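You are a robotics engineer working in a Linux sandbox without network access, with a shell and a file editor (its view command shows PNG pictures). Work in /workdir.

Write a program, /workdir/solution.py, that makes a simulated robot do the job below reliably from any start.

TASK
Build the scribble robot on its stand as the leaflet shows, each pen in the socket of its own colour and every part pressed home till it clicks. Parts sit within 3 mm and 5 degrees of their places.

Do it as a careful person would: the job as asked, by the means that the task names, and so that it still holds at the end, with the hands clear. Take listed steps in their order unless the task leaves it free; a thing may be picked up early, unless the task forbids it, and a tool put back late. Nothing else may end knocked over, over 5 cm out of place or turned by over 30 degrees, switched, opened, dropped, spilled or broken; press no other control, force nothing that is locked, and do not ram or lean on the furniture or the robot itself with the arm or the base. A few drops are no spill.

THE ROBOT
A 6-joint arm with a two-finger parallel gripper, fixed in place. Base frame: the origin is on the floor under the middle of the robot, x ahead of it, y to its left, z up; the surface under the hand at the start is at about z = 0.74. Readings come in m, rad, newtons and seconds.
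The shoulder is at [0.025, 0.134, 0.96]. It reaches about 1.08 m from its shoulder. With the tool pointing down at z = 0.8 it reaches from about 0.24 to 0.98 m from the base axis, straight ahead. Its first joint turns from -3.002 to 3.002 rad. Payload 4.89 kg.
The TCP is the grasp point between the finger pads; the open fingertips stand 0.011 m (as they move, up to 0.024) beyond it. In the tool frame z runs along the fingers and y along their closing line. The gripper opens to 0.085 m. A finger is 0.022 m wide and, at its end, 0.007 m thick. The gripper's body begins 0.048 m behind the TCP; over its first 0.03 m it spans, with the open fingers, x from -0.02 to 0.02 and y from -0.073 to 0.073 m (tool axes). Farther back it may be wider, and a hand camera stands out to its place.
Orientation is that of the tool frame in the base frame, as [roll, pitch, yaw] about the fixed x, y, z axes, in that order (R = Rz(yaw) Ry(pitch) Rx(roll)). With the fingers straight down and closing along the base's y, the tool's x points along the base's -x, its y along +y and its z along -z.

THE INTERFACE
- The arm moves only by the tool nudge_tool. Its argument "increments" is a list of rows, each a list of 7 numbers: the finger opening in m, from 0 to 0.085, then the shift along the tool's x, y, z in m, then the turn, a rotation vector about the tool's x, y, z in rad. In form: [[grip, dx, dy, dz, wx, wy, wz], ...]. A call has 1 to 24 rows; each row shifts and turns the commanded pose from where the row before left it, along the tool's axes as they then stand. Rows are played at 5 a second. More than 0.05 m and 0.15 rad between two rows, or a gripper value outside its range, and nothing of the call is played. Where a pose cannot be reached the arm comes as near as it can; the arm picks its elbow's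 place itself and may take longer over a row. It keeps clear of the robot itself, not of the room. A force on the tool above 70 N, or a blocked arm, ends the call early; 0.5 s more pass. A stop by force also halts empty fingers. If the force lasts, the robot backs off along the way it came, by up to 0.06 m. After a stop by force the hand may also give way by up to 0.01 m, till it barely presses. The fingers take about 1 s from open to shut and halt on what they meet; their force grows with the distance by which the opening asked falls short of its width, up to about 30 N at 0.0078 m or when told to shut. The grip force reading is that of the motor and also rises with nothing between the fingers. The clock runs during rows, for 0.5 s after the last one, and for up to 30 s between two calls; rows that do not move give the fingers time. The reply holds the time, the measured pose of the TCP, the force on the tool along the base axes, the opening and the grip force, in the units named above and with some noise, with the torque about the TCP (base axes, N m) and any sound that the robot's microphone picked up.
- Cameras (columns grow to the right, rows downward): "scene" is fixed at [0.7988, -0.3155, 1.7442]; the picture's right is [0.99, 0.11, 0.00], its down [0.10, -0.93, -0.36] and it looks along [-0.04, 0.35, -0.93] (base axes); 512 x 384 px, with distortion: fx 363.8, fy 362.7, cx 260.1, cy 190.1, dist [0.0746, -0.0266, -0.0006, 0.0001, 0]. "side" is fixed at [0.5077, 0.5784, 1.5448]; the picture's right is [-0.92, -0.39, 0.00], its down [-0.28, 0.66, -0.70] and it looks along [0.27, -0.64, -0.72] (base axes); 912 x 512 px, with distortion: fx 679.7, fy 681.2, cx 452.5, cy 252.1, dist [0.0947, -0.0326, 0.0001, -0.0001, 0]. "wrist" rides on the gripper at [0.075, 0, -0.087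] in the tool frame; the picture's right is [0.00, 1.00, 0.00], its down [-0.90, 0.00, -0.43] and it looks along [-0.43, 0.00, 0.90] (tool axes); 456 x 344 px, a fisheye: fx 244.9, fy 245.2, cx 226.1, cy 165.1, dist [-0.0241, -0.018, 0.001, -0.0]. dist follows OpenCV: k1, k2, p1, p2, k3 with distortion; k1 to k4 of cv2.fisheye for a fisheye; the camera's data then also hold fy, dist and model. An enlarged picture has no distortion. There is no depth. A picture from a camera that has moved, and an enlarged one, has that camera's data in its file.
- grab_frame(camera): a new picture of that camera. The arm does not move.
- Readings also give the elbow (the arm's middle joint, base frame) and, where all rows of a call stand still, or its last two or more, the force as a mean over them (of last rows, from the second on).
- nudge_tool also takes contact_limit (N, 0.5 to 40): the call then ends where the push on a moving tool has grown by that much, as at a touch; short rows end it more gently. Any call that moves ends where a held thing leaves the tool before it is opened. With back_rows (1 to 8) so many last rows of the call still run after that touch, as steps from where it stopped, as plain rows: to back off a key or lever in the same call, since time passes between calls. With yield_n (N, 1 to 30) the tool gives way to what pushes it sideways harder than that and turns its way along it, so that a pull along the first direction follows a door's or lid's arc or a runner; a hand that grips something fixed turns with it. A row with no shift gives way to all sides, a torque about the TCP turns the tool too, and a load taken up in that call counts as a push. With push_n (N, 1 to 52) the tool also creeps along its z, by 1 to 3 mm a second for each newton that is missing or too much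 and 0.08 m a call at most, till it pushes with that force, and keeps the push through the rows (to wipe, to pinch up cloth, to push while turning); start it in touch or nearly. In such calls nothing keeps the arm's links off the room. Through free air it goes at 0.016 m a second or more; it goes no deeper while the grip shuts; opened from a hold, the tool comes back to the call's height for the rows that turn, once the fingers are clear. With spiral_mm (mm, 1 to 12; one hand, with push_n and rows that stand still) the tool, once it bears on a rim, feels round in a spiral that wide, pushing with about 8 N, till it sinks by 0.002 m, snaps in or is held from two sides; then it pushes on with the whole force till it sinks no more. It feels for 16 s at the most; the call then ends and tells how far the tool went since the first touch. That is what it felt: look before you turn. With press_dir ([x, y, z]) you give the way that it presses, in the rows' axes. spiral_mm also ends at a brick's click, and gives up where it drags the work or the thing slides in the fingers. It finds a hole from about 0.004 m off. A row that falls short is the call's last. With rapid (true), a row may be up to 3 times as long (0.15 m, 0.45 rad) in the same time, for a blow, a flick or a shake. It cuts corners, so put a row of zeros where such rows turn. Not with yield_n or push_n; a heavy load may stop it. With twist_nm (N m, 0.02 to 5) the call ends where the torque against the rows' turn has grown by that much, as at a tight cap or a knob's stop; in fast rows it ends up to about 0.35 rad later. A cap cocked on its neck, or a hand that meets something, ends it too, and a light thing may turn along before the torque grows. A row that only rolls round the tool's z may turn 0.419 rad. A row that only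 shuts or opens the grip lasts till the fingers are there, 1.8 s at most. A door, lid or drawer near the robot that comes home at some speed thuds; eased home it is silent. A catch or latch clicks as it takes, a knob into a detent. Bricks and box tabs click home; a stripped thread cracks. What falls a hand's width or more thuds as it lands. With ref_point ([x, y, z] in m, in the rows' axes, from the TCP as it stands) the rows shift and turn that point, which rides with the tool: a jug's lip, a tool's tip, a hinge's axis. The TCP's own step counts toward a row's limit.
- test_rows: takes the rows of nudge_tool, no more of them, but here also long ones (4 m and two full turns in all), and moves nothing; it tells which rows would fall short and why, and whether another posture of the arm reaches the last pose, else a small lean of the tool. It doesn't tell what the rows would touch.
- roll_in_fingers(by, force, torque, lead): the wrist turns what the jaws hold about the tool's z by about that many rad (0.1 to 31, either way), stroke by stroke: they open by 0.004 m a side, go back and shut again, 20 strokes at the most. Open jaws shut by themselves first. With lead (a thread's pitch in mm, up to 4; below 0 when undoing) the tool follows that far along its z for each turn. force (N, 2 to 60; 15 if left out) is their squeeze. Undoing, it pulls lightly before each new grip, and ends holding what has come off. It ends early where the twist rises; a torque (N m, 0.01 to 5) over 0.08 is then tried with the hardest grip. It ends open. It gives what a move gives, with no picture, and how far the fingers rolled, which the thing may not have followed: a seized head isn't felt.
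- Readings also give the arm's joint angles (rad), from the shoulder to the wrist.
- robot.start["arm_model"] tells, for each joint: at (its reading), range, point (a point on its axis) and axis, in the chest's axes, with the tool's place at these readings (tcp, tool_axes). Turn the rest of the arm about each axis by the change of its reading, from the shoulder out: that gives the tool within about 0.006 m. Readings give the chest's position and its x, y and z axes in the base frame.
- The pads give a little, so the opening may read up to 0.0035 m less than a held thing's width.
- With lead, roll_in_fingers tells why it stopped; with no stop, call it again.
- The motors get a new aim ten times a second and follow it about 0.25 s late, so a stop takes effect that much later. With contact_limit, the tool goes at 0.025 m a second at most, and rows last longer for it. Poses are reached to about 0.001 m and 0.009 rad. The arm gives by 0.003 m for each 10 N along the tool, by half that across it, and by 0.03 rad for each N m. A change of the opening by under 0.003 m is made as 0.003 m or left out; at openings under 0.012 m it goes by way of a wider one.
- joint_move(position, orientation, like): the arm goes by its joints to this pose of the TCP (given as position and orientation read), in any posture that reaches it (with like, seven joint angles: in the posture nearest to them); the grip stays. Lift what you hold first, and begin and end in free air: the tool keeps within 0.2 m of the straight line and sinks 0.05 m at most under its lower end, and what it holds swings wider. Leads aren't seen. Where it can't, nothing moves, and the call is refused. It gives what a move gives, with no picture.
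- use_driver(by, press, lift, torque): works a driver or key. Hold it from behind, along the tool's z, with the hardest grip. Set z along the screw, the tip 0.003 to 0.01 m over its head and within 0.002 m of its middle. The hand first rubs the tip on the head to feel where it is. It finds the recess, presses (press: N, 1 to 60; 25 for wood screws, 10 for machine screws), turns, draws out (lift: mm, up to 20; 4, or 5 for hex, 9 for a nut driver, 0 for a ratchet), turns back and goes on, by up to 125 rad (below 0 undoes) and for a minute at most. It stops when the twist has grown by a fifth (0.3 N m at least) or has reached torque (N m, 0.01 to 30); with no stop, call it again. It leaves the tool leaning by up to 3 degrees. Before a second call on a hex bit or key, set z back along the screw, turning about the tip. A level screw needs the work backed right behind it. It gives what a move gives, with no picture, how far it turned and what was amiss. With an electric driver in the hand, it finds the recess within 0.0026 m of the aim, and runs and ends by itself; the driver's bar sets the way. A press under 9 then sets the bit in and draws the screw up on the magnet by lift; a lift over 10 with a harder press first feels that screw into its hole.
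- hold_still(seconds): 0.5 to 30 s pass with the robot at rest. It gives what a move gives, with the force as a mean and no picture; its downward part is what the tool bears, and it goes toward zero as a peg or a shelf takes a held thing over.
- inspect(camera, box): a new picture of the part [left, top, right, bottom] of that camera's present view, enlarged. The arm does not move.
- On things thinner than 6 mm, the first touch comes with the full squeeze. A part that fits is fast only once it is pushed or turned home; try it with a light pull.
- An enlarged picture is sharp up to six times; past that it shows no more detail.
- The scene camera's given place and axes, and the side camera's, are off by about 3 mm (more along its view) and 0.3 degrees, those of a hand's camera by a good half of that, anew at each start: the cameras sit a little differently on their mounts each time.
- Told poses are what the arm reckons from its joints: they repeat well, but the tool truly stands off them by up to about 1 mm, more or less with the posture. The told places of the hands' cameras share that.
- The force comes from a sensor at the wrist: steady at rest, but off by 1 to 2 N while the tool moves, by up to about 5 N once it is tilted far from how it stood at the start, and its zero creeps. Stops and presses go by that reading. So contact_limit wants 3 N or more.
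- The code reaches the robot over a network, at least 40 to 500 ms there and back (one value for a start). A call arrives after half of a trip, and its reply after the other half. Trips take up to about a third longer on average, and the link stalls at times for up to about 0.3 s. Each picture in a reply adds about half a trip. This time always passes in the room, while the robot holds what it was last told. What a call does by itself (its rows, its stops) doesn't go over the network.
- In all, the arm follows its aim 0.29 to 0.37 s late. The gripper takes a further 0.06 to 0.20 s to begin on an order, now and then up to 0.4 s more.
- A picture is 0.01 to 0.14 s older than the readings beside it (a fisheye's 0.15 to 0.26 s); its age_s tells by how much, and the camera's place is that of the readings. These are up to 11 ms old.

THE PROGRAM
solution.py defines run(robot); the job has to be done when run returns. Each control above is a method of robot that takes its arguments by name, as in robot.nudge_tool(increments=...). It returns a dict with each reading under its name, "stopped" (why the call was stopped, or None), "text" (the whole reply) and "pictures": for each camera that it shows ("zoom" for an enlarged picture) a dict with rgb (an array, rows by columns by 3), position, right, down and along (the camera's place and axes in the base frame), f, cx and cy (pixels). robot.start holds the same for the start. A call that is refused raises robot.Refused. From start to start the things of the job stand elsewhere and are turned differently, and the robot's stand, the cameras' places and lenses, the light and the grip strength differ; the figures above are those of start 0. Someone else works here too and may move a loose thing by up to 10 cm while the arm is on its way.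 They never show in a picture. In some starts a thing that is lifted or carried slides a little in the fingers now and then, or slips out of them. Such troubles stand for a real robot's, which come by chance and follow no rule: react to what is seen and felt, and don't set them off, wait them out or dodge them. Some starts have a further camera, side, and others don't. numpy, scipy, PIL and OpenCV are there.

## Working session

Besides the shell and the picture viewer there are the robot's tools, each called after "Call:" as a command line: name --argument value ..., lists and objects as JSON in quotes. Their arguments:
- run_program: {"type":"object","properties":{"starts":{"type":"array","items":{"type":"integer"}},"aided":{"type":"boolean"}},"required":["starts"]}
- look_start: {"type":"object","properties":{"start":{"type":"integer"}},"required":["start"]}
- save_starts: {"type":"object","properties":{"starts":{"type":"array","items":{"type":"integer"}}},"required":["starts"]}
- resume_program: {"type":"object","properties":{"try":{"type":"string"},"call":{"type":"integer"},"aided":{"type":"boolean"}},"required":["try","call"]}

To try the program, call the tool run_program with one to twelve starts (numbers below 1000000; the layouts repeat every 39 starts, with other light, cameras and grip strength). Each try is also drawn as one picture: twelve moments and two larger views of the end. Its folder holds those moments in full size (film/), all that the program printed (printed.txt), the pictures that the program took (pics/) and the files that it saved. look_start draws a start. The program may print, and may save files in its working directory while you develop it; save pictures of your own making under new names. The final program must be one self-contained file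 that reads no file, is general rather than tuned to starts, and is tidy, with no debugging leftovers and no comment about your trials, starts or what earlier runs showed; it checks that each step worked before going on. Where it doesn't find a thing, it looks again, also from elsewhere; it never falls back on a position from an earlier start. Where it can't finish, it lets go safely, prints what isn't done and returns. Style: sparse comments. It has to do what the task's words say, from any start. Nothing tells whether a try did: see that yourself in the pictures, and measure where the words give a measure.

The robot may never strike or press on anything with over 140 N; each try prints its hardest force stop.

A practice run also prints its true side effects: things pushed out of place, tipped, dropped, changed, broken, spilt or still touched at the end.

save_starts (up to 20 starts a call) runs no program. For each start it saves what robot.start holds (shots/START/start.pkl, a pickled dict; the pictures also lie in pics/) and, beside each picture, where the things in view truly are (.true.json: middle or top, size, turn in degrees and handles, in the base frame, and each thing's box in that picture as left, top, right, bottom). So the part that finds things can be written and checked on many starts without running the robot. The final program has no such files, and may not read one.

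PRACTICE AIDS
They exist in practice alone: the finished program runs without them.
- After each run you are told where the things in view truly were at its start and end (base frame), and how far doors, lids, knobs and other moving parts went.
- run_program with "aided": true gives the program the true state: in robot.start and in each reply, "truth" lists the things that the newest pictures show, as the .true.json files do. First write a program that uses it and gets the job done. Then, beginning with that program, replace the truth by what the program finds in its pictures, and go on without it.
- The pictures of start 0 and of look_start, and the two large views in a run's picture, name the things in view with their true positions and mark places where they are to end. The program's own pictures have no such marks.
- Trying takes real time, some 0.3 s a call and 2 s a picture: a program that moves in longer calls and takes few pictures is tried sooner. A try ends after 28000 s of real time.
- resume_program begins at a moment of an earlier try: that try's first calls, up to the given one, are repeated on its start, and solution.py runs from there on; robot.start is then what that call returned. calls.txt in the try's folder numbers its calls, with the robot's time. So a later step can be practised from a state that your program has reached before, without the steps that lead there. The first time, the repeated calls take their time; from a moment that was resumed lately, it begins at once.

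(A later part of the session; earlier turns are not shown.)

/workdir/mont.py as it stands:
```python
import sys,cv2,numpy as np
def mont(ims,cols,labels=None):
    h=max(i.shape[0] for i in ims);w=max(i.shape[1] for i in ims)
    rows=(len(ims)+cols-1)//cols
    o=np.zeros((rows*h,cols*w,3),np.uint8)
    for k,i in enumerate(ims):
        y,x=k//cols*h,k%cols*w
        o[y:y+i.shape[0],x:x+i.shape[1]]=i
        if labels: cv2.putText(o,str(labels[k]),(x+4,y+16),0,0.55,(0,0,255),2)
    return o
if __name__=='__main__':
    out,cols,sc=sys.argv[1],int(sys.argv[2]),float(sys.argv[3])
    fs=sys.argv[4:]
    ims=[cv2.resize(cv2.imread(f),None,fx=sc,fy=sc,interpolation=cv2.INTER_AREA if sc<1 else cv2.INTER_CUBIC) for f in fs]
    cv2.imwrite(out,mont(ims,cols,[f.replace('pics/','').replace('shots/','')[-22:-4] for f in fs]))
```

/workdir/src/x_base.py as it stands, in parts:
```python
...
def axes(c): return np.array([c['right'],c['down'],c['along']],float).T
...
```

```bash
cd /workdir; grep -v '^go' runs/008_start24/printed.txt | tr -s ' ' | sed 's/mean force/mf/; s/| t [0-9.]* //' | cut -c1-260
```

```text
===== motor
jaws p [ 0.7284 -0.1695 0.8045] F [0.1, 0.6, -0.1] M [-0.09, 0.03, 0.02] gap 0.0148 29.8 None ['mf: [0.14, 0.51, -0.22]']
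touch [ 0.4 0.1 12.5] [ 2. -0. -0.] p [0.6801 0.0074 0.8745] F [-0.5, 0.4, -0.5] M [-0.03, -0.02, 0.02] gap 0.0148 30.0 stopped in row 1: the force on the tool changed by as much as was asked; the commanded pose now lies on the row's line, as far along as the 
height over seat 11.5
push 11.5 [-0.1 0.1 1.3] [0. 0. 0.] p [0.68 0.0075 0.8743] F [-0.9, 0.5, 2.0] M [0.01, -0.05, 0.02] gap 0.0148 30.1 None ['mf: [-0.65, 0.55, 2.07]']
push 11.3 [-0.3 0.3 -0.5] [0. 0. 0.] p [0.6798 0.0077 0.871 ] F [0.1, 0.2, -0.6] M [-0.03, 0.0, 0.01] gap 0.0148 30.2 None ['mf: [0.11, 0.27, -0.39]']
push 8.0 [-0.6 0.3 0.4] [0. 0. 0.] p [0.6795 0.0077 0.8704] F [0.2, 0.3, -0.4] M [-0.06, 0.02, 0.01] gap 0.0148 30.6 None ['mf: [0.11, 0.31, -0.4]']
push 7.4 [-0.4 0.3 -0.3] [0. 0. 0.] p [0.6797 0.0077 0.8682] F [-0.1, -0.1, -0.4] M [0.01, -0.02, 0.01] gap 0.0148 29.1 None ['mf: [0.13, 0.0, -0.42]']
push 5.2 [-0.2 0.2 0.3] [0. 0. 0.] p [0.6799 0.0076 0.8673] F [0.3, 0.1, -0.3] M [-0.02, 0.04, 0.01] gap 0.0148 29.8 None ['mf: [0.21, -0.05, -0.31]']
push 4.3 [-0.4 0.2 -0.6] [0. 0. 0.] p [0.6797 0.0076 0.8649] F [0.1, 0.3, -0.3] M [-0.05, 0.01, 0.02] gap 0.0148 29.6 None ['mf: [0.18, 0.2, -0.27]']
push 1.9 [-0.3 0.2 0.7] [0. 0. 0.] p [0.6798 0.0076 0.8647] F [0.1, 0.4, 2.1] M [-0.05, 0.0, 0.02] gap 0.0148 30.5 None ['mf: [-0.06, 0.23, 1.96]']
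push 1.7 [-0.3 0.2 2.2] [0. 0. 0.] p [0.6798 0.0076 0.8647] F [-0.5, 0.4, 5.0] M [-0.03, 0.03, 0.02] gap 0.0148 29.7 None ['mf: [-0.47, 0.36, 4.97]']
push 1.7 [-0.4 0. 3.6] [4. 0. 0.] p [0.6797 0.0074 0.8646] F [-0.4, 2.4, 9.3] M [0.02, 0.05, 0.03] gap 0.0148 29.9 None ['mf: [-0.5, 2.24, 9.06]']
ease [-0.1 0. -0.3] [0. 0. 1.] p [0.6796 0.0074 0.8648] F [0.0, 0.2, 0.5] M [-0.02, 0.0, 0.02] gap 0.0148 30.3 None []
jaws p [0.6796 0.0074 0.8648] F [-0.1, 0.4, -0.1] M [-0.06, -0.02, 0.02] gap 0.03 0.1 None ['mf: [-0.05, 0.25, 0.1]']
===== weight
jaws p [ 0.7791 -0.2194 0.8007] F [0.8, 0.5, 0.4] M [-0.01, 0.0, 0.01] gap 0.012 29.2 None ['mf: [0.61, 0.31, 0.14]']
touch [-0.5 -0.3 3.9] [2. 0. 1.] p [0.6792 0.007 0.8789] F [0.1, -0.3, 0.7] M [0.03, -0.02, 0.02] gap 0.012 29.6 stopped in row 1: the force on the tool changed by as much as was asked; the commanded pose now lies on the row's line, as far along as the tool go
height over seat 2.8999999999999773
push 2.9 [ 0.1 -0.1 1.4] [0. 0. 0.] p [0.6793 0.0069 0.8788] F [-0.2, 0.0, 4.0] M [0.01, 0.04, 0.02] gap 0.012 29.6 None ['mf: [-0.36, 0.01, 3.91]']
push 2.8 [ 0.4 -0.2 2.8] [0. 0. 0.] p [0.6796 0.0068 0.8787] F [-0.6, 0.0, 6.5] M [0.01, 0.03, 0.02] gap 0.012 29.9 None ['mf: [-0.75, 0.1, 6.29]']
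push 2.7 [0.3 0. 4.2] [ 0. 3. -1.] p [0.6795 0.007 0.8786] F [-0.1, -0.5, 8.4] M [0.02, -0.02, 0.02] gap 0.012 30.0 None ['mf: [0.08, -0.4, 8.39]']
push 2.6 [0.7 0.1 3.6] [-2. 2. -1.] p [0.6799 0.0071 0.8765] F [-1.5, 1.2, 8.8] M [-0.05, 0.07, 0.03] gap 0.012 29.5 None ['mf: [-1.69, 1.06, 8.89]', 'heard: snap, snap']
push 0.5 [0.7 0.1 5.1] [-2. 2. -1.] p [0.6799 0.0071 0.8765] F [-2.3, 1.1, 11.4] M [-0.07, 0.11, 0.03] gap 0.012 30.1 None ['mf: [-2.61, 0.91, 11.25]']
push 0.5 [0.8 0.1 6.6] [-2. 2. -1.] p [0.68 0.0071 0.8765] F [-3.3, 1.0, 15.6] M [-0.02, 0.15, 0.02] gap 0.012 29.9 None ['mf: [-3.62, 1.02, 15.36]']
push 0.5 [0.8 0.1 8.1] [-2. 2. -1.] p [0.68 0.0071 0.8765] F [-4.1, 1.2, 17.9] M [-0.02, 0.12, 0.02] gap 0.012 29.8 None ['mf: [-4.19, 1.04, 17.87]']
push 0.5 [0.7 0.1 9.5] [ 2. 5. -1.] p [0.6799 0.0071 0.8764] F [-2.8, 0.2, 21.9] M [-0.01, 0.04, 0.02] gap 0.012 29.7 None ['mf: [-2.52, 0.12, 21.56]']
push 0.4 [ 0.9 0.1 11. ] [ 0. 3. -1.] p [0.6801 0.0071 0.8764] F [-5.9, 1.1, 24.3] M [0.04, 0.07, 0.02] gap 0.012 29.2 None ['mf: [-5.67, 1.32, 24.47]']
ease [ 0. -0.1 -0.5] [ 0. 2. -1.] p [0.6801 0.007 0.8764] F [-0.5, -0.2, 0.1] M [0.01, -0.14, 0.03] gap 0.012 29.2 None []
jaws p [0.6801 0.007 0.8764] F [-0.5, 0.0, -0.1] M [0.01, -0.09, 0.01] gap 0.0304 0.0 None ['mf: [-0.3, 0.03, -0.03]']
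===== switch
jaws p [ 0.8519 -0.1584 0.8018] F [2.2, 1.7, 0.5] M [0.03, -0.01, 0.03] gap 0.016 30.2 None ['mf: [1.38, 1.13, 0.31]']
touch [ 0.2 0.4 12.5] [ 0. -4. 1.] p [ 0.6431 -0.0291 0.872 ] F [0.1, 0.4, 0.3] M [-0.07, 0.01, 0.02] gap 0.016 29.7 stopped in row 1: the force on the tool changed by as much as was asked; the commanded pose now lies on the row's line, as far along as the too
height over seat 11.5
push 11.5 [-0.1 0. 1.4] [0. 0. 0.] p [ 0.643 -0.0291 0.8719] F [-0.5, 0.5, 2.7] M [-0.04, 0.02, 0.01] gap 0.016 29.5 None ['mf: [-0.61, 0.52, 2.58]']
push 11.4 [-0.2 0. 2.8] [ 0. 2. -0.] p [ 0.6429 -0.0291 0.8718] F [-1.3, 0.6, 5.2] M [-0.06, 0.0, 0.02] gap 0.016 29.5 None ['mf: [-1.14, 0.61, 5.13]']
push 11.3 [-0.2 0. 0.4] [0. 0. 0.] p [ 0.6429 -0.0291 0.8679] F [0.5, 0.6, -0.3] M [-0.09, 0.06, 0.01] gap 0.016 29.9 None ['mf: [0.11, 0.32, -0.07]']
push 7.4 [-0.4 0. 0.8] [0. 0. 0.] p [ 0.6427 -0.0291 0.8668] F [0.3, 0.1, -0.1] M [-0.02, 0.03, 0.02] gap 0.016 30.0 None ['mf: [0.21, 0.19, -0.07]']
push 6.3 [-0.2 -0.1 0.8] [0. 0. 0.] p [ 0.6429 -0.0292 0.8653] F [0.0, 0.4, 1.6] M [-0.08, -0.01, 0.02] gap 0.016 29.7 None ['mf: [-0.2, 0.45, 1.4]']
push 4.8 [-0.2 -0.1 2.3] [ 0. 2. -0.] p [ 0.6429 -0.0292 0.8653] F [-0.8, 0.3, 4.8] M [-0.04, 0.01, 0.02] gap 0.016 29.5 None ['mf: [-0.8, 0.68, 4.9]']
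push 4.8 [-0.2 -0.1 3.7] [ 0. 2. -0.] p [ 0.6429 -0.0292 0.8652] F [-1.3, 0.4, 7.2] M [-0.02, 0.03, 0.02] gap 0.016 30.5 None ['mf: [-1.4, 0.79, 7.29]']
push 4.7 [-0.2 -0.1 5.2] [ 1. 2. -0.] p [ 0.6429 -0.0292 0.8652] F [-2.4, 1.2, 11.8] M [-0.07, 0.05, 0.02] gap 0.016 29.5 None ['mf: [-2.41, 1.11, 11.6]']
push 4.7 [-0.1 -0.1 6.6] [ 1. 2. -0.] p [ 0.643 -0.0292 0.8651] F [-3.0, 1.3, 14.0] M [-0.06, 0.07, 0.03] gap 0.016 30.1 None ['mf: [-2.99, 1.22, 14.23]']
ease [0. 0.2 0.5] [0. 0. 0.] p [ 0.643 -0.029 0.8661] F [0.0, 0.2, 0.1] M [-0.03, -0.01, 0.02] gap 0.016 29.9 None []
jaws p [ 0.643 -0.029 0.8662] F [0.2, 0.1, -0.1] M [-0.01, 0.02, 0.02] gap 0.03 0.2 None ['mf: [-0.16, 0.13, -0.01]']
===== lamp
jaws p [0.5135 0.074 0.8002] F [2.3, 1.9, 2.1] M [-0.02, -0.06, 0.01] gap 0.014 29.3 None ['mf: [1.15, 1.5, 1.42]']
touch [ 0. -0. 0.3] [-7. 2. -0.] p [ 0.7179 -0.0309 0.8603] F [0.4, -0.1, 1.7] M [0.0, 0.13, 0.03] gap 0.014 29.7 None []
height over seat -0.7000000000000455
push -0.7 [ 0.1 -0. 1.7] [-7. 2. -0.] p [ 0.718 -0.0309 0.8602] F [0.1, -0.2, 4.5] M [0.04, 0.1, 0.03] gap 0.014 29.8 None ['mf: [0.04, 0.06, 4.75]']
push -0.8 [ 0.2 -0. 3.2] [-7. 2. -0.] p [ 0.7181 -0.0309 0.8602] F [-0.3, 0.2, 6.9] M [-0.01, 0.11, 0.03] gap 0.014 30.2 None ['mf: [-0.37, 0.17, 6.86]']
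push -0.8 [ 0.2 -0.2 4.6] [-4. 2. 1.] p [ 0.7181 -0.0311 0.8601] F [-0.6, 2.2, 10.9] M [0.03, 0.11, 0.03] gap 0.014 30.6 None ['mf: [-0.34, 2.14, 10.9]']
push -0.9 [ 0.3 -0.2 6.1] [-6. 2. 1.] p [ 0.7182 -0.0311 0.8601] F [-2.2, 0.8, 13.6] M [0.03, 0.17, 0.03] gap 0.014 29.5 None ['mf: [-2.09, 0.7, 13.34]']
push -0.9 [ 0.4 -0.2 7.5] [-6. 2. 1.] p [ 0.7183 -0.0311 0.86 ] F [-2.8, 0.9, 17.8] M [0.03, 0.23, 0.03] gap 0.014 29.8 None ['mf: [-3.12, 0.88, 17.44]']
push -1.0 [ 0.4 -0.1 8.9] [-6. 5. -0.] p [ 0.7183 -0.031 0.8599] F [-1.5, 0.2, 19.4] M [-0.02, 0.13, 0.03] gap 0.014 29.8 None ['mf: [-1.38, 0.02, 19.24]']
push -1.1 [ 0.4 -0. 9.2] [-6. 4. -0.] p [ 0.7183 -0.0309 0.8587] F [-4.5, 1.1, 22.1] M [0.03, 0.19, 0.03] gap 0.014 29.9 None ['mf: [-4.34, 1.86, 21.48]', 'heard: snap']
push -2.3 [ 0.4 -0.1 10.6] [-2. 7. 1.] p [ 0.7183 -0.031 0.8586] F [-1.5, 2.2, 23.3] M [0.04, 0.12, 0.03] gap 0.014 29.6 None ['mf: [-1.74, 2.23, 23.19]']
push -2.4 [ 0.7 -0.1 11.7] [-2. 7. 1.] p [ 0.7186 -0.031 0.8582] F [-2.2, 2.3, 25.4] M [0.05, 0.11, 0.02] gap 0.014 30.0 None ['mf: [-2.88, 1.68, 25.16]']
ease [ 0.1 0. -0.4] [-5. 4. 1.] p [ 0.7187 -0.031 0.8583] F [0.3, 0.0, 0.4] M [0.01, -0.07, 0.02] gap 0.014 29.8 None []
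jaws p [ 0.7187 -0.031 0.8583] F [0.1, 0.2, -0.3] M [-0.04, 0.01, 0.02] gap 0.0296 0.1 None ['mf: [0.01, 0.03, 0.07]']
===== lamp
jaws p [0.5626 0.1236 0.8002] F [0.6, 0.5, 0.3] M [0.0, -0.01, 0.01] gap 0.014 29.7 None ['mf: [0.31, 0.47, 0.24]']
touch [-0.2 -0.3 0.6] [ 0. -2. -0.] p [0.6413 0.0452 0.8606] F [0.0, 0.4, 0.9] M [-0.06, 0.0, 0.01] gap 0.014 30.2 stopped in row 1: the force on the tool changed by as much as was asked; the commanded pose now lies on the row's line, as far along as the tool 
height over seat -0.39999999999997726
push -0.4 [ 0.1 -0.1 1.4] [1. 0. 0.] p [0.6414 0.0451 0.8605] F [-0.1, 0.2, 2.8] M [-0.04, -0.02, 0.01] gap 0.014 29.9 None ['mf: [-0.19, 0.17, 2.79]']
push -0.5 [ 0.1 -0.1 2.8] [1. 0. 0.] p [0.6414 0.0451 0.8604] F [-1.2, 0.1, 7.7] M [0.02, 0.05, 0.02] gap 0.014 29.9 None ['mf: [-1.37, 0.37, 7.57]']
push -0.6 [ 0.2 -0.1 4.3] [1. 0. 0.] p [0.6415 0.0451 0.8604] F [-2.0, 0.7, 10.1] M [-0.06, 0.04, 0.02] gap 0.014 29.7 None ['mf: [-1.98, 0.48, 9.98]']
push -0.6 [ 0.2 -0.1 5.7] [1. 0. 0.] p [0.6415 0.0451 0.8603] F [-3.0, 0.6, 14.5] M [-0.01, 0.09, 0.02] gap 0.014 29.7 None ['mf: [-3.07, 0.62, 14.47]']
push -0.7 [ 0.3 -0.1 7.1] [1. 0. 0.] p [0.6416 0.0451 0.8602] F [-3.9, 0.7, 17.0] M [0.0, 0.08, 0.02] gap 0.014 29.4 None ['mf: [-3.66, 0.67, 16.92]']
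push -0.8 [-0.1 0. 7.6] [1. 0. 0.] p [0.6412 0.0452 0.8592] F [-4.4, 0.7, 19.2] M [-0.01, 0.14, 0.02] gap 0.014 29.8 None ['mf: [-4.55, 0.77, 19.56]', 'heard: snap']
push -1.8 [-0.1 0. 9.1] [ 1. 2. -0.] p [0.6412 0.0452 0.8592] F [-4.7, 0.8, 21.9] M [-0.01, 0.12, 0.02] gap 0.014 29.7 None ['mf: [-4.64, 0.86, 21.55]']
push -1.8 [ 0.2 -0.2 9.8] [ 1. 2. -0.] p [0.6415 0.045 0.8584] F [-4.8, 1.1, 24.3] M [-0.08, 0.18, 0.01] gap 0.014 30.3 None ['mf: [-5.12, 0.91, 24.19]']
push -2.6 [ 0.3 -0.2 11.3] [ 1. 2. -0.] p [0.6416 0.045 0.8584] F [-5.6, 1.3, 26.2] M [-0.05, 0.18, 0.0] gap 0.014 29.2 None ['mf: [-5.77, 1.21, 26.06]']
ease [ 0.1 0. -0.5] [1. 0. 0.] p [0.6417 0.045 0.8584] F [0.4, 0.2, 0.5] M [-0.07, -0.01, 0.0] gap 0.014 29.9 None []
jaws p [0.6417 0.045 0.8584] F [0.4, 0.6, -0.1] M [-0.09, 0.06, 0.01] gap 0.0296 0.1 None ['mf: [0.14, 0.28, 0.02]']
===== battery
jaws p [ 0.7961 -0.109 0.8149] F [0.1, -0.5, 0.2] M [0.06, 0.0, 0.01] gap 0.0172 29.7 None ['mf: [0.04, -0.5, 0.1]']
touch [ 0.2 -0.2 13.1] [ 2. -2. -0.] p [0.7153 0.0425 0.8856] F [0.0, 0.2, -1.4] M [-0.04, -0.01, 0.01] gap 0.0172 29.3 stopped in row 1: the force on the tool changed by as much as was asked; the commanded pose now lies on the row's line, as far along as the 
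height over seat 12.100000000000023
push 12.1 [0. 0. 0.3] [0. 0. 0.] p [0.7153 0.0425 0.8844] F [-0.1, 0.5, -0.9] M [-0.04, -0.06, 0.02] gap 0.0172 29.4 None ['mf: [-0.09, 0.49, -1.02]']
push 10.9 [0. 0. 0.2] [0. 0. 0.] p [0.7153 0.0425 0.8828] F [0.2, 0.6, -1.7] M [-0.07, 0.01, 0.02] gap 0.0172 29.8 None ['mf: [0.08, 0.41, -1.3]']
push 9.3 [0. 0. 0.6] [0. 0. 0.] p [0.7153 0.0425 0.8817] F [0.1, 0.7, -1.0] M [-0.07, -0.01, 0.0] gap 0.0172 29.3 None ['mf: [-0.11, 0.51, -0.94]']
push 8.2 [-0.3 0.2 1.8] [0. 0. 0.] p [0.715 0.0427 0.8814] F [-0.4, 0.4, 2.3] M [-0.04, -0.05, 0.01] gap 0.0172 29.7 None ['mf: [0.12, 0.14, 2.07]']
push 7.9 [-0.4 0.2 2. ] [0. 0. 0.] p [0.7149 0.0427 0.8801] F [-0.4, 0.4, 3.1] M [-0.04, -0.06, 0.0] gap 0.0172 29.8 None ['mf: [-0.36, 0.57, 3.3]']
push 6.6 [-0.2 0.2 3.2] [-0. 2. -0.] p [0.7151 0.0427 0.8798] F [-0.9, 0.8, 5.8] M [-0.07, -0.04, 0.01] gap 0.0172 29.4 None ['mf: [-0.77, 0.67, 6.05]']
push 6.3 [-0.1 0.2 4.2] [-0. 2. -0.] p [0.7152 0.0427 0.8793] F [-1.1, 0.6, 8.4] M [-0.04, 0.0, 0.02] gap 0.0172 30.2 None ['mf: [-1.17, 0.73, 8.28]']
push 5.8 [-0.1 0.4 5.2] [-0. 2. -0.] p [0.7152 0.0429 0.8788] F [-1.6, 0.5, 10.5] M [-0.02, 0.01, 0.01] gap 0.0172 30.2 None ['mf: [-1.6, 0.77, 10.42]']
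push 5.3 [-0.2 0.3 6. ] [-0. 2. -0.] p [0.7151 0.0428 0.8781] F [-2.0, 0.9, 12.7] M [-0.07, 0.02, 0.01] gap 0.0172 29.2 None ['mf: [-2.01, 0.79, 12.66]']
ease [-1.1 0.3 0. ] [-1. -0. -0.] p [0.714 0.0431 0.8786] F [-0.7, -0.2, -1.3] M [-0.02, -0.05, 0.0] gap 0.0172 29.9 None []
jaws p [0.7143 0.0432 0.8789] F [0.2, -0.1, -0.8] M [0.02, 0.01, 0.01] gap 0.0304 0.1 None ['mf: [-0.17, -0.07, -0.57]']
===== pen
jaws p [0.482 0.156 0.8706] F [0.0, 0.3, 0.5] M [-0.04, -0.02, 0.02] gap 0.016 29.1 None ['mf: [0.0, 0.04, 0.5]']
touch [0.5 0.3 2.1] [-0. 3. -0.] p [0.6802 0.067 0.8726] F [0.3, -0.1, 0.1] M [0.01, 0.02, 0.0] gap 0.016 29.7 stopped in row 2: the force on the tool changed by as much as was asked; the commanded pose now lies on the row's line, as far along as the tool got 
height over seat 1.1000000000000227
push 1.1 [0. 0. 1.4] [0. 0. 0.] p [0.6802 0.067 0.8725] F [-0.4, 0.1, 4.3] M [0.02, 0.08, 0.01] gap 0.016 29.8 None ['mf: [-0.52, 0.19, 4.23]']
push 1.0 [0.1 0. 2.8] [0. 0. 0.] p [0.6803 0.067 0.8724] F [-1.2, 0.2, 6.7] M [0.0, 0.07, 0.0] gap 0.016 29.8 None ['mf: [-1.11, 0.27, 6.7]']
push 0.9 [0.1 0. 4.3] [0. 0. 0.] p [0.6803 0.067 0.8724] F [-1.6, 0.3, 9.0] M [0.0, 0.09, 0.0] gap 0.016 29.7 None ['mf: [-1.64, 0.26, 9.0]']
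push 0.9 [ 0. -0.2 5.6] [ 4. 1. -0.] p [0.6802 0.0668 0.8722] F [-1.3, 1.9, 12.9] M [0.07, 0.1, 0.01] gap 0.016 30.1 None ['mf: [-1.38, 1.95, 13.01]']
push 0.7 [ 0.2 -0.2 7. ] [ 1. -0. 0.] p [0.6804 0.0668 0.8721] F [-3.0, 0.3, 15.7] M [0.05, 0.12, 0.01] gap 0.016 30.3 None ['mf: [-2.9, 0.58, 15.45]']
push 0.6 [0.1 0.2 7.5] [1. 2. 0.] p [0.6803 0.0672 0.8711] F [-4.4, 0.9, 18.2] M [0.0, 0.1, -0.01] gap 0.016 29.5 None ['mf: [-4.47, 0.8, 18.24]', 'heard: snap']
push -0.4 [0.1 0. 9. ] [ 2. 2. -0.] p [0.6803 0.067 0.8711] F [-3.0, 2.7, 19.8] M [0.02, 0.09, -0.02] gap 0.016 30.1 None ['mf: [-2.88, 2.56, 19.81]']
push -0.4 [ 0.3 0.1 10.4] [-0. 4. 1.] p [0.6805 0.0671 0.871 ] F [-5.1, 1.1, 24.2] M [-0.04, 0.15, -0.02] gap 0.016 29.2 None ['mf: [-5.14, 0.91, 24.41]']
push -0.5 [ 0.4 0. 11.9] [ 4. 2. -0.] p [0.6806 0.067 0.871 ] F [-4.3, 2.5, 26.5] M [0.06, 0.13, -0.02] gap 0.016 30.0 None ['mf: [-4.38, 2.69, 26.43]']
ease [ 0.1 -0.1 -0.4] [ 4. 2. -0.] p [0.6807 0.0669 0.8711] F [-0.1, -0.3, 0.1] M [0.04, -0.09, -0.02] gap 0.016 29.7 None []
jaws p [0.6808 0.0669 0.8711] F [0.4, -0.1, -0.1] M [0.01, 0.05, 0.0] gap 0.0304 0.1 None ['mf: [0.08, -0.12, -0.08]']
===== pen
jaws p [0.5658 0.2404 0.8713] F [0.1, -0.6, 0.0] M [0.08, 0.01, 0.01] gap 0.016 29.8 None ['mf: [0.17, -0.6, 0.07]']
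touch [ 0.2 -0.3 2.9] [-0. -5. -0.] p [0.7393 0.007 0.8734] F [0.2, 0.4, 0.9] M [-0.06, 0.0, 0.01] gap 0.016 29.8 stopped in row 2: the force on the tool changed by as much as was asked; the commanded pose now lies on the row's line, as far along as the tool g
height over seat 1.8999999999999773
push 1.9 [0.1 0. 1.4] [0. 1. 0.] p [0.7394 0.007 0.8733] F [-0.5, 0.3, 4.5] M [-0.03, 0.02, 0.01] gap 0.016 30.2 None ['mf: [-0.49, 0.41, 4.07]']
push 1.8 [0.2 0. 2.8] [0. 1. 0.] p [0.7395 0.007 0.8732] F [-0.9, 0.7, 6.2] M [-0.05, 0.06, 0.01] gap 0.016 29.6 None ['mf: [-0.96, 0.51, 6.28]']
push 1.7 [ 0.2 -0.2 4.3] [ 4. -0. -0.] p [0.7395 0.0068 0.8732] F [-0.6, 2.6, 8.4] M [0.04, 0.03, 0.01] gap 0.016 30.3 None ['mf: [-0.56, 2.51, 8.5]']
push 1.7 [ 0.4 -0.1 5.7] [0. 0. 0.] p [0.7397 0.0069 0.8731] F [-1.6, 0.8, 12.7] M [0.0, 0.19, 0.01] gap 0.016 29.7 None ['mf: [-2.04, 0.95, 12.55]']
push 1.6 [ 0.3 -0.3 7.1] [4. 0. 1.] p [0.7396 0.0067 0.873 ] F [-1.9, 2.6, 14.3] M [0.08, 0.11, 0.01] gap 0.016 29.8 None ['mf: [-1.8, 2.72, 14.66]']
push 1.5 [0.3 0.1 7.8] [-0. 1. 0.] p [0.7396 0.0071 0.8722] F [-1.8, 3.2, 17.1] M [-0.05, 0.18, 0.0] gap 0.016 30.1 None ['mf: [-1.83, 2.02, 16.77]', 'heard: snap']
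push 0.7 [0.4 0. 9.2] [ 2. 1. -0.] p [0.7397 0.007 0.8721] F [-2.5, 3.3, 18.8] M [-0.02, 0.16, -0.01] gap 0.016 30.0 None ['mf: [-2.41, 3.12, 18.89]']
push 0.6 [ 0.4 -0.1 10.7] [ 4. 3. -0.] p [0.7397 0.0069 0.8721] F [-1.6, 2.2, 22.2] M [0.03, 0.15, 0.01] gap 0.016 29.8 None ['mf: [-1.56, 2.29, 22.55]']
push 0.6 [ 0.5 -0.2 12.2] [ 6. 5. -0.] p [0.7398 0.0068 0.8721] F [-2.1, 2.4, 24.5] M [0.02, 0.12, 0.01] gap 0.016 30.1 None ['mf: [-1.83, 2.35, 24.48]']
ease [ 0.1 0.1 -0.5] [ 3. 3. -0.] p [0.7399 0.0069 0.8721] F [0.3, 0.5, 0.6] M [-0.06, -0.06, 0.0] gap 0.016 29.8 None []
jaws p [0.7394 0.0061 0.8722] F [-0.1, 0.6, 0.5] M [-0.09, -0.01, 0.0] gap 0.0304 0.1 None ['mf: [0.16, 0.66, 0.52]']
```

```bash
cd /workdir; python3 - <<'E'
import pickle,cv2,numpy as np
from mont import mont
L=pickle.load(open('runs/008_start24/log.pkl','rb'))
ims=[];lab=[]
for i,l in enumerate(L[:28]+L[35:49]):
    im=l['pic']['rgb'][...,::-1];h,w=im.shape[:2]
    if w>h: im=im[:,(w-h)//2:(w+h)//2]
    ims.append(cv2.resize(im,(290,290),interpolation=cv2.INTER_AREA));lab.append(l['tag'])
cv2.imwrite('v/a.png',mont(ims,7,lab))
E
```

```text
(no output)
```

View /workdir/v/a.png

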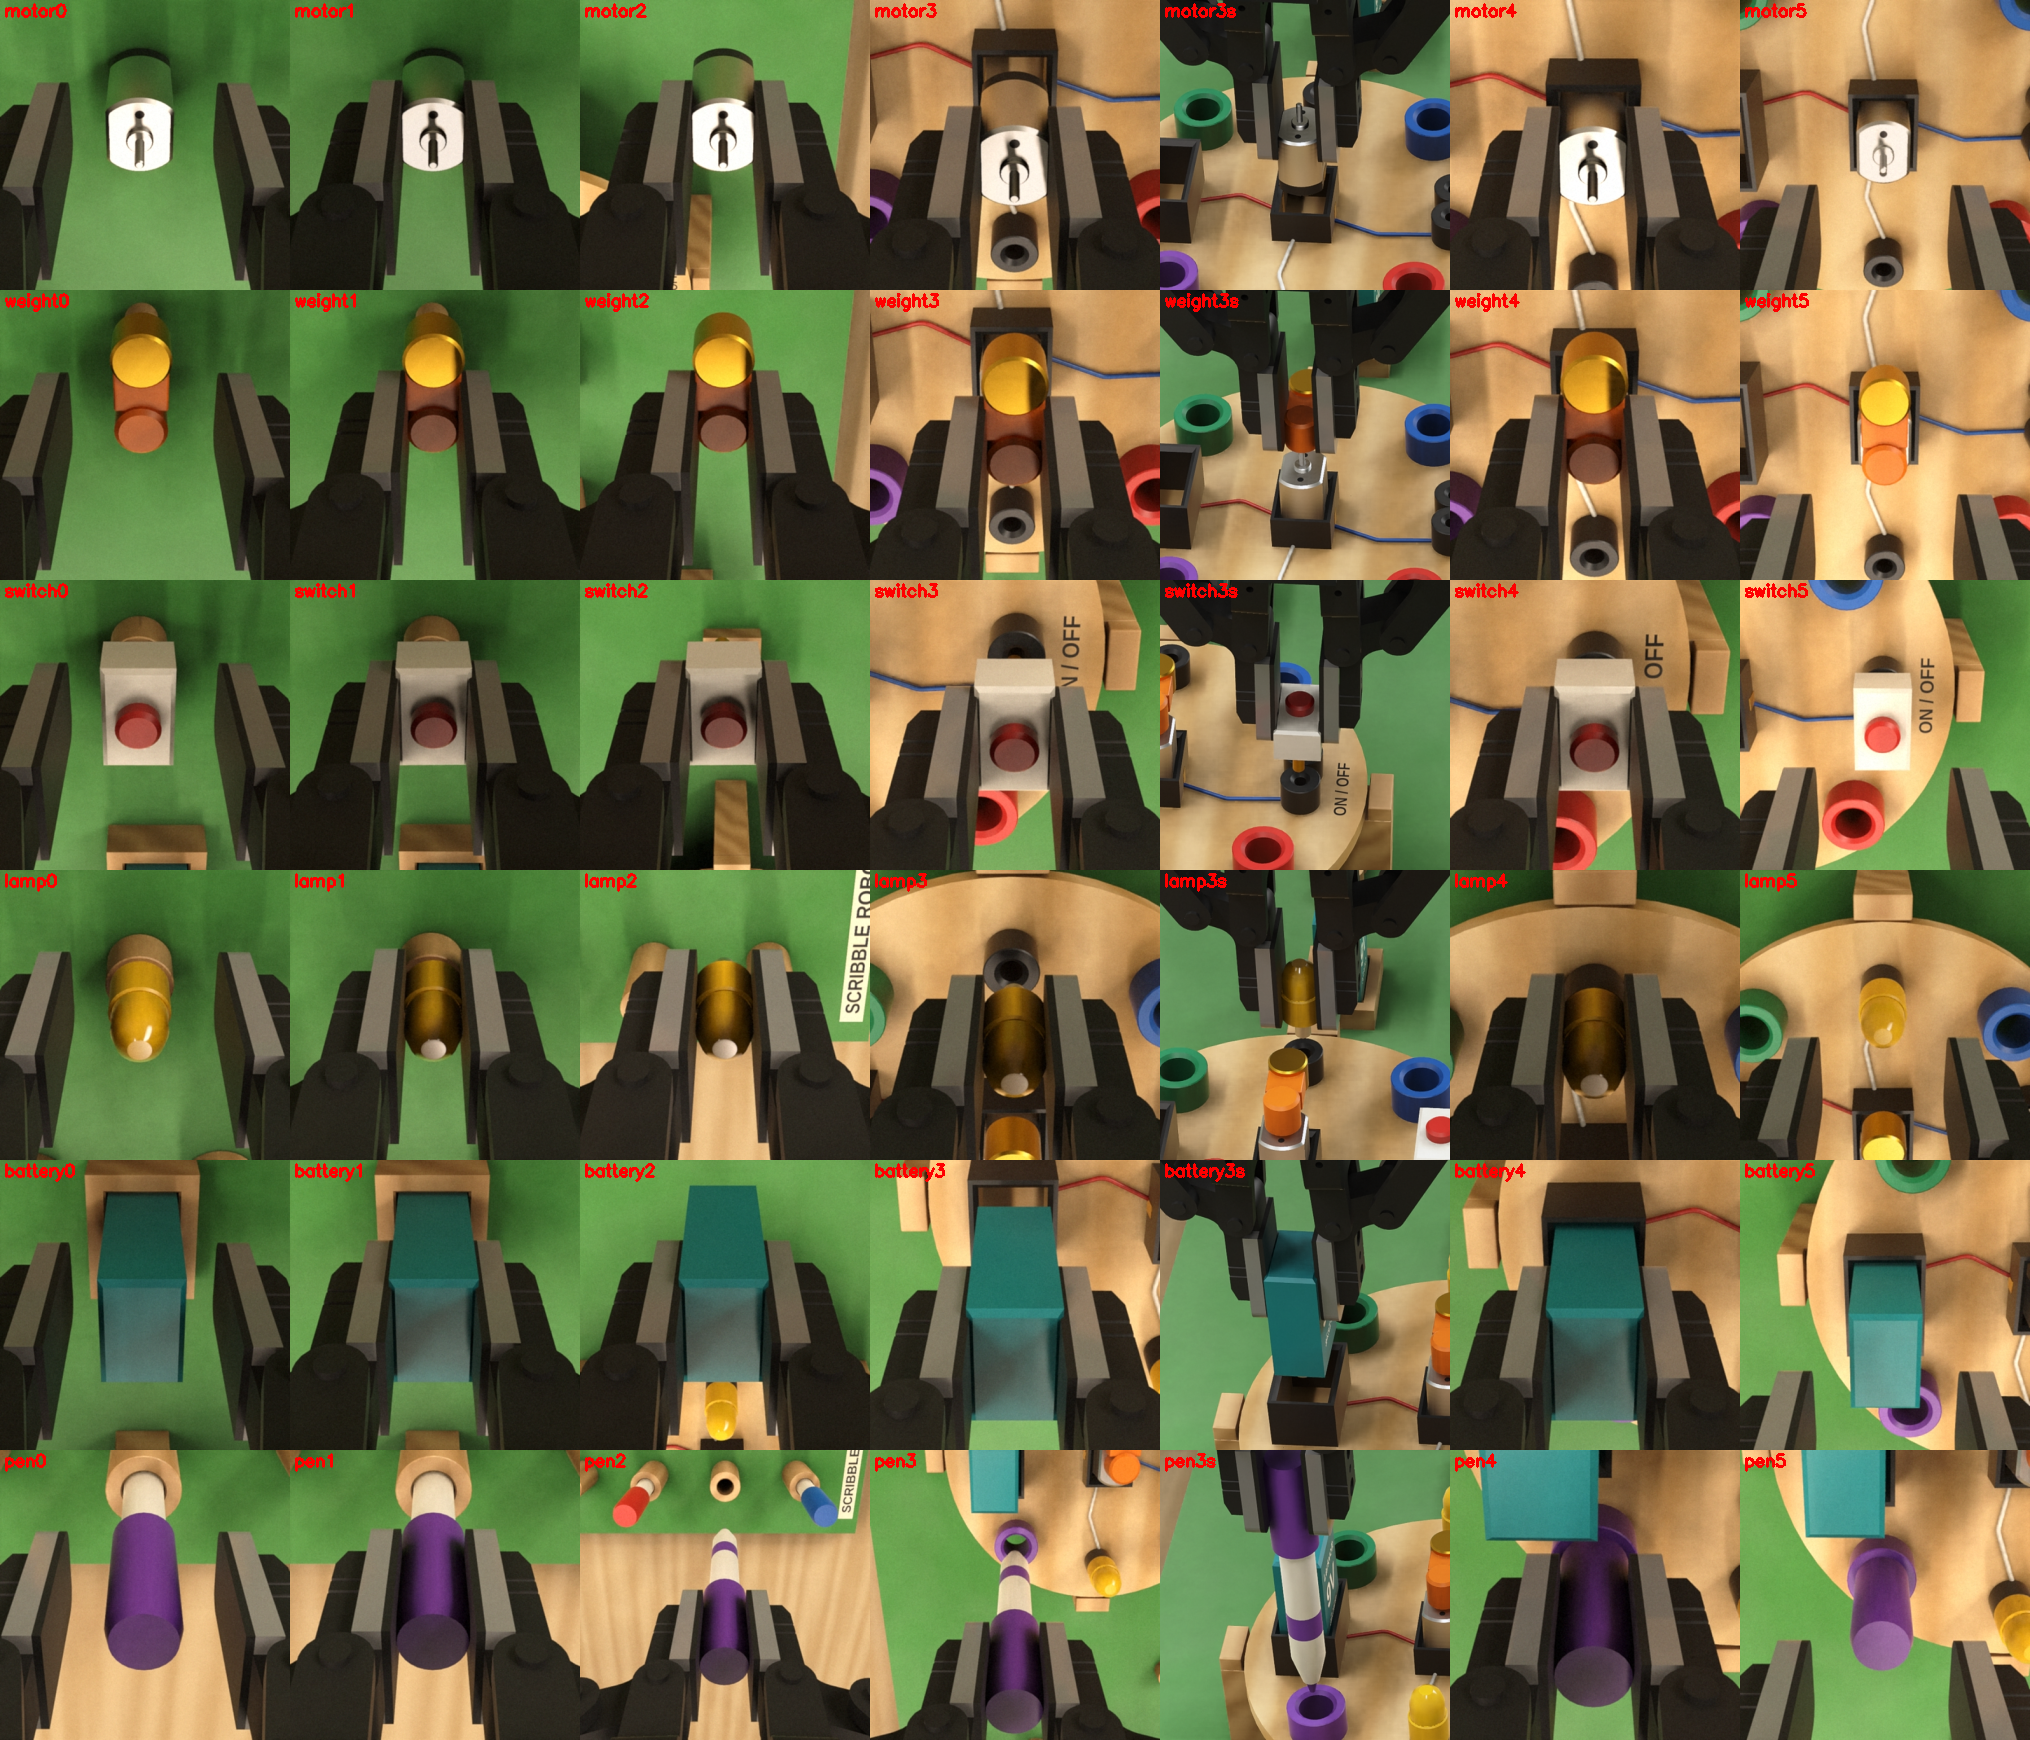

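```bash
cd /workdir; python3 - <<'E'
exec(open('src/x_base.py').read())
from scipy.optimize import least_squares
for run in ('005_start24','008_start24'):
    L=[l for l in pickle.load(open(f'runs/{run}/log.pkl','rb')) if l['camera']=='wrist']
    seen=set()
    A=[];b=[]
    for l in L:
        k=tuple(l['p'])
        d=l['pic']['position']-l['p']
        A.append(np.c_[l['R'],np.eye(3)]);b.append(d)
        if k in seen: continue
        seen.add(k)
        if run[2]=='5' or len(seen)%4==0: print(l['tag'],l['p'],np.round(Rot.from_matrix(l['R']).as_euler('xyz'),2),np.round((d-l['R']@[.075,0,-.087])*1000,1),np.round(Rot.from_matrix(l['R'].T@axes(l['pic'])).as_rotvec(),4))
    x=np.linalg.lstsq(np.vstack(A),np.concatenate(b),rcond=None)[0];print(x*1000,np.std(np.vstack(A)@x-np.concatenate(b))*1000)
for s in range(12):
    d=pickle.load(open(f'shots/{s}/start.pkl','rb'));w=d['pictures']['wrist'];R=Rot.from_euler('xyz',d['orientation']).as_matrix();m=d['arm_model']
    print(np.round((w['position']-d['position']-R@[.075,0,-.087])*1000,1),np.round(Rot.from_matrix(R.T@axes(w)).as_rotvec(),4),np.round((np.array(m['tcp'])+d['chest position']-d['position'])*1000,1),np.round(Rot.from_matrix(np.array(m['tool_axes'])@axes(w)).as_rotvec(),4))
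E
```

```text
deck [0.6713 0.0155 0.9239] [-3.14  0.01  2.36] [ 0.4 -0.8 -0.3] [-0.3489 -0.3469  1.5426]
deck [ 0.6975 -0.0115  0.9206] [ 3.14 -0.4   2.36] [ 0.3 -0.4 -0.1] [-0.3482 -0.3495  1.5422]
deck [ 0.6699 -0.0006  0.9239] [-3.14  0.   -2.35] [ 0.6 -0.2 -0. ] [-0.3491 -0.3468  1.5441]
deck [0.6966 0.0254 0.9203] [ 3.14 -0.4  -2.36] [ 0.9 -0.4 -0.4] [-0.3498 -0.347   1.5423]
deck [ 0.6865 -0.0015  0.9239] [ 3.14  0.   -0.79] [ 0.8 -0.6 -0.1] [-0.3497 -0.3503  1.542 ]
deck [0.6593 0.025  0.9208] [-3.14 -0.4  -0.79] [ 0.7 -0.9  0. ] [-0.3501 -0.3487  1.5414]
deck [0.6624 0.0211 1.0202] [-3.14 -0.4  -0.79] [ 0.3 -0.6  0.1] [-0.3496 -0.349   1.5421]
deck [0.6749 0.004  0.9725] [-3.14 -0.2  -2.35] [ 0.7 -0.6  0.1] [-0.3501 -0.3487  1.5422]
deck [0.676  0.0099 0.9725] [-3.14 -0.2   2.36] [ 0.4 -0.5 -0.2] [-0.3498 -0.3484  1.5402]
deck [0.6865 0.0144 0.9241] [-3.14 -0.    0.78] [ 0.6 -0.7  0.1] [-0.3482 -0.3494  1.542 ]
motor [ 0.749  -0.1906  0.8743] [-3.13 -0.43  2.36] [ 0.7 -0.2 -0.1] [-0.3489 -0.3483  1.5427]
motor [ 0.7142 -0.1553  0.8769] [3.14 0.1  2.35] [ 0.3 -0.3 -0.5] [-0.3475 -0.3478  1.5407]
motor [ 0.7068 -0.1912  0.8746] [ 3.14  0.2  -2.36] [ 0.3 -0.5  0.1] [-0.3473 -0.3483  1.5428]
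weight [ 0.805  -0.2469  0.8697] [-3.14 -0.43  2.36] [ 0.4 -0.2 -0. ] [-0.3498 -0.3486  1.5427]
weight [ 0.7707 -0.2123  0.8728] [3.14 0.1  2.36] [ 0.3 -0.1 -0.5] [-0.3503 -0.3477  1.5414]
weight [ 0.7634 -0.2475  0.8693] [ 3.14  0.2  -2.36] [ 0.4 -0.7  0.1] [-0.349  -0.348   1.5427]
switch [ 0.8495 -0.1908  0.9556] [ 3.06 -0.32  2.66] [ 0.5 -0.2 -0. ] [-0.3486 -0.3485  1.5412]
switch [ 0.8375 -0.1451  0.8727] [3.14 0.1  2.35] [ 0.4 -0.3 -0.5] [-0.3476 -0.3491  1.5421]
switch [ 0.8302 -0.1797  0.8699] [-3.14  0.21 -2.36] [ 0.3 -0.2 -0.4] [-0.348  -0.3487  1.543 ]
battery [ 0.8156 -0.13    0.8796] [-3.14 -0.43  2.36] [ 0.1 -0.5 -0.5] [-0.3488 -0.3486  1.5419]
battery [ 0.7811 -0.0942  0.8815] [3.14 0.1  2.36] [ 0.4 -0.6 -0.2] [-0.3487 -0.3502  1.5425]
battery [ 0.7742 -0.1298  0.8791] [-3.14  0.2  -2.36] [ 0.2 -0.3 -0. ] [-0.3481 -0.3476  1.5429]
lamp [0.5326 0.0548 0.9144] [-3.14 -0.43  2.36] [ 1.   0.  -0.3] [-0.3449 -0.351   1.5421]
lamp [0.4831 0.1039 0.9111] [-3.14  0.1   2.36] [ 0.5 -0.6 -0.1] [-0.3494 -0.3473  1.5419]
lamp [0.4737 0.0364 0.9069] [-3.14  0.2  -2.35] [ 0.7 -0.6 -0.3] [-0.3496 -0.3471  1.5411]
pen [0.459  0.0934 0.93  ] [-3.14 -0.44  2.36] [ 0.4 -0.3 -0.2] [-0.3508 -0.3505  1.5426]
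pen [0.4226 0.1277 0.9322] [-3.14  0.1   2.36] [ 0.4 -0.4 -0.5] [-0.3496 -0.348   1.542 ]
pen [0.4167 0.0932 0.9297] [ 3.14  0.21 -2.36] [ 0.6 -0.3  0.1] [-0.3483 -0.3483  1.5418]
[ 75.1171  -0.055  -86.875    0.5526  -0.4232  -0.0679] 0.21510132594350603
motor3 [0.6799 0.0076 0.8821] [-3.14  0.   -0.78] [ 0.4 -0.6  0.1] [-0.3495 -0.3487  1.5425]
weight1 [ 0.7791 -0.2194  0.8007] [-3.14  0.   -0.79] [ 0.5 -0.5 -0.1] [-0.3496 -0.3488  1.5413]
weight5 [0.68   0.0072 0.9168] [-3.14 -0.   -0.78] [ 0.3 -0.6  0.2] [-0.3498 -0.349   1.542 ]
switch3 [ 0.6434 -0.0294  0.8774] [-3.14  0.   -0.79] [ 0.7 -0.3  0. ] [-0.3493 -0.3484  1.5412]
lamp1 [0.5135 0.074  0.8002] [ 3.14 -0.   -0.79] [ 0.3 -0.5 -0.2] [-0.3503 -0.3488  1.5425]
lamp5 [ 0.7189 -0.031   0.8985] [ 3.14 -0.   -0.79] [ 0.4 -0.5 -0.2] [-0.3508 -0.3494  1.5412]
lamp3 [0.6414 0.0448 0.8761] [-3.14  0.   -0.79] [ 0.5 -0.5 -0.3] [-0.3496 -0.3496  1.5418]
battery1 [ 0.7961 -0.109   0.8149] [-3.14  0.   -0.78] [ 0.5 -0.7  0.2] [-0.3495 -0.3482  1.5425]
battery5 [0.7149 0.0428 0.9195] [-3.14  0.   -0.79] [ 0.6 -0.6 -0.1] [-0.3501 -0.3489  1.5427]
pen4 [0.6806 0.067  0.871 ] [-3.14 -0.   -0.78] [ 0.4 -0.8  0.1] [-0.3487 -0.3486  1.5426]
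pen3 [0.7395 0.0067 0.9478] [ 3.14  0.01 -0.78] [ 0.8 -0.6 -0. ] [-0.3491 -0.3489  1.5429]
[ 67.7959  -3.713  -85.6151   3.0868  -8.2368   1.3174] 0.15215930187330848
[-0.3  1.   0.1] [-0.35   -0.3486  1.5415] [0.  0.2 0. ] [-0.3493 -0.3486  1.5417]
[-0.1  1.1  0.3] [-0.3488 -0.3495  1.5423] [0.1 0.2 0.3] [-0.3497 -0.3481  1.542 ]
[-0.4  0.8 -0.1] [-0.347  -0.3494  1.5429] [ 0.   0.1 -0.1] [-0.3473 -0.349   1.5432]
[-0.9 -0.2  0.3] [-0.3477 -0.3477  1.5448] [-0.2  0.1  0. ] [-0.3491 -0.3476  1.5446]
[-1.1  0.1  0. ] [-0.3474 -0.3491  1.5413] [-0.2  0.  -0.1] [-0.3475 -0.3493  1.5417]
[-1.1 -0.5 -0.2] [-0.3485 -0.3478  1.5441] [-0.1  0.   0.1] [-0.3481 -0.3484  1.5428]
[ 0.3  0.4 -0.2] [-0.3493 -0.3474  1.5414] [ 0.2 -0.1  0.1] [-0.3488 -0.3476  1.541 ]
[ 0.5  0.  -0.1] [-0.349  -0.3498  1.5422] [-0.1 -0.1 -0.1] [-0.3494 -0.3492  1.5428]
[ 0.8 -0.2  0.1] [-0.349  -0.3497  1.5414] [0.  0.2 0.1] [-0.3498 -0.349   1.5415]
[0.3 0.5 0.1] [-0.3477 -0.3481  1.5424] [-0.4  0.   0.1] [-0.3482 -0.3483  1.542 ]
[ 0.6 -0.   0. ] [-0.3487 -0.3503  1.5414] [ 0.2 -0.1  0.1] [-0.3491 -0.3499  1.5409]
[0.1 0.7 0.2] [-0.3484 -0.3512  1.5422] [ 0.1  0.  -0.2] [-0.3491 -0.3507  1.5426]
```

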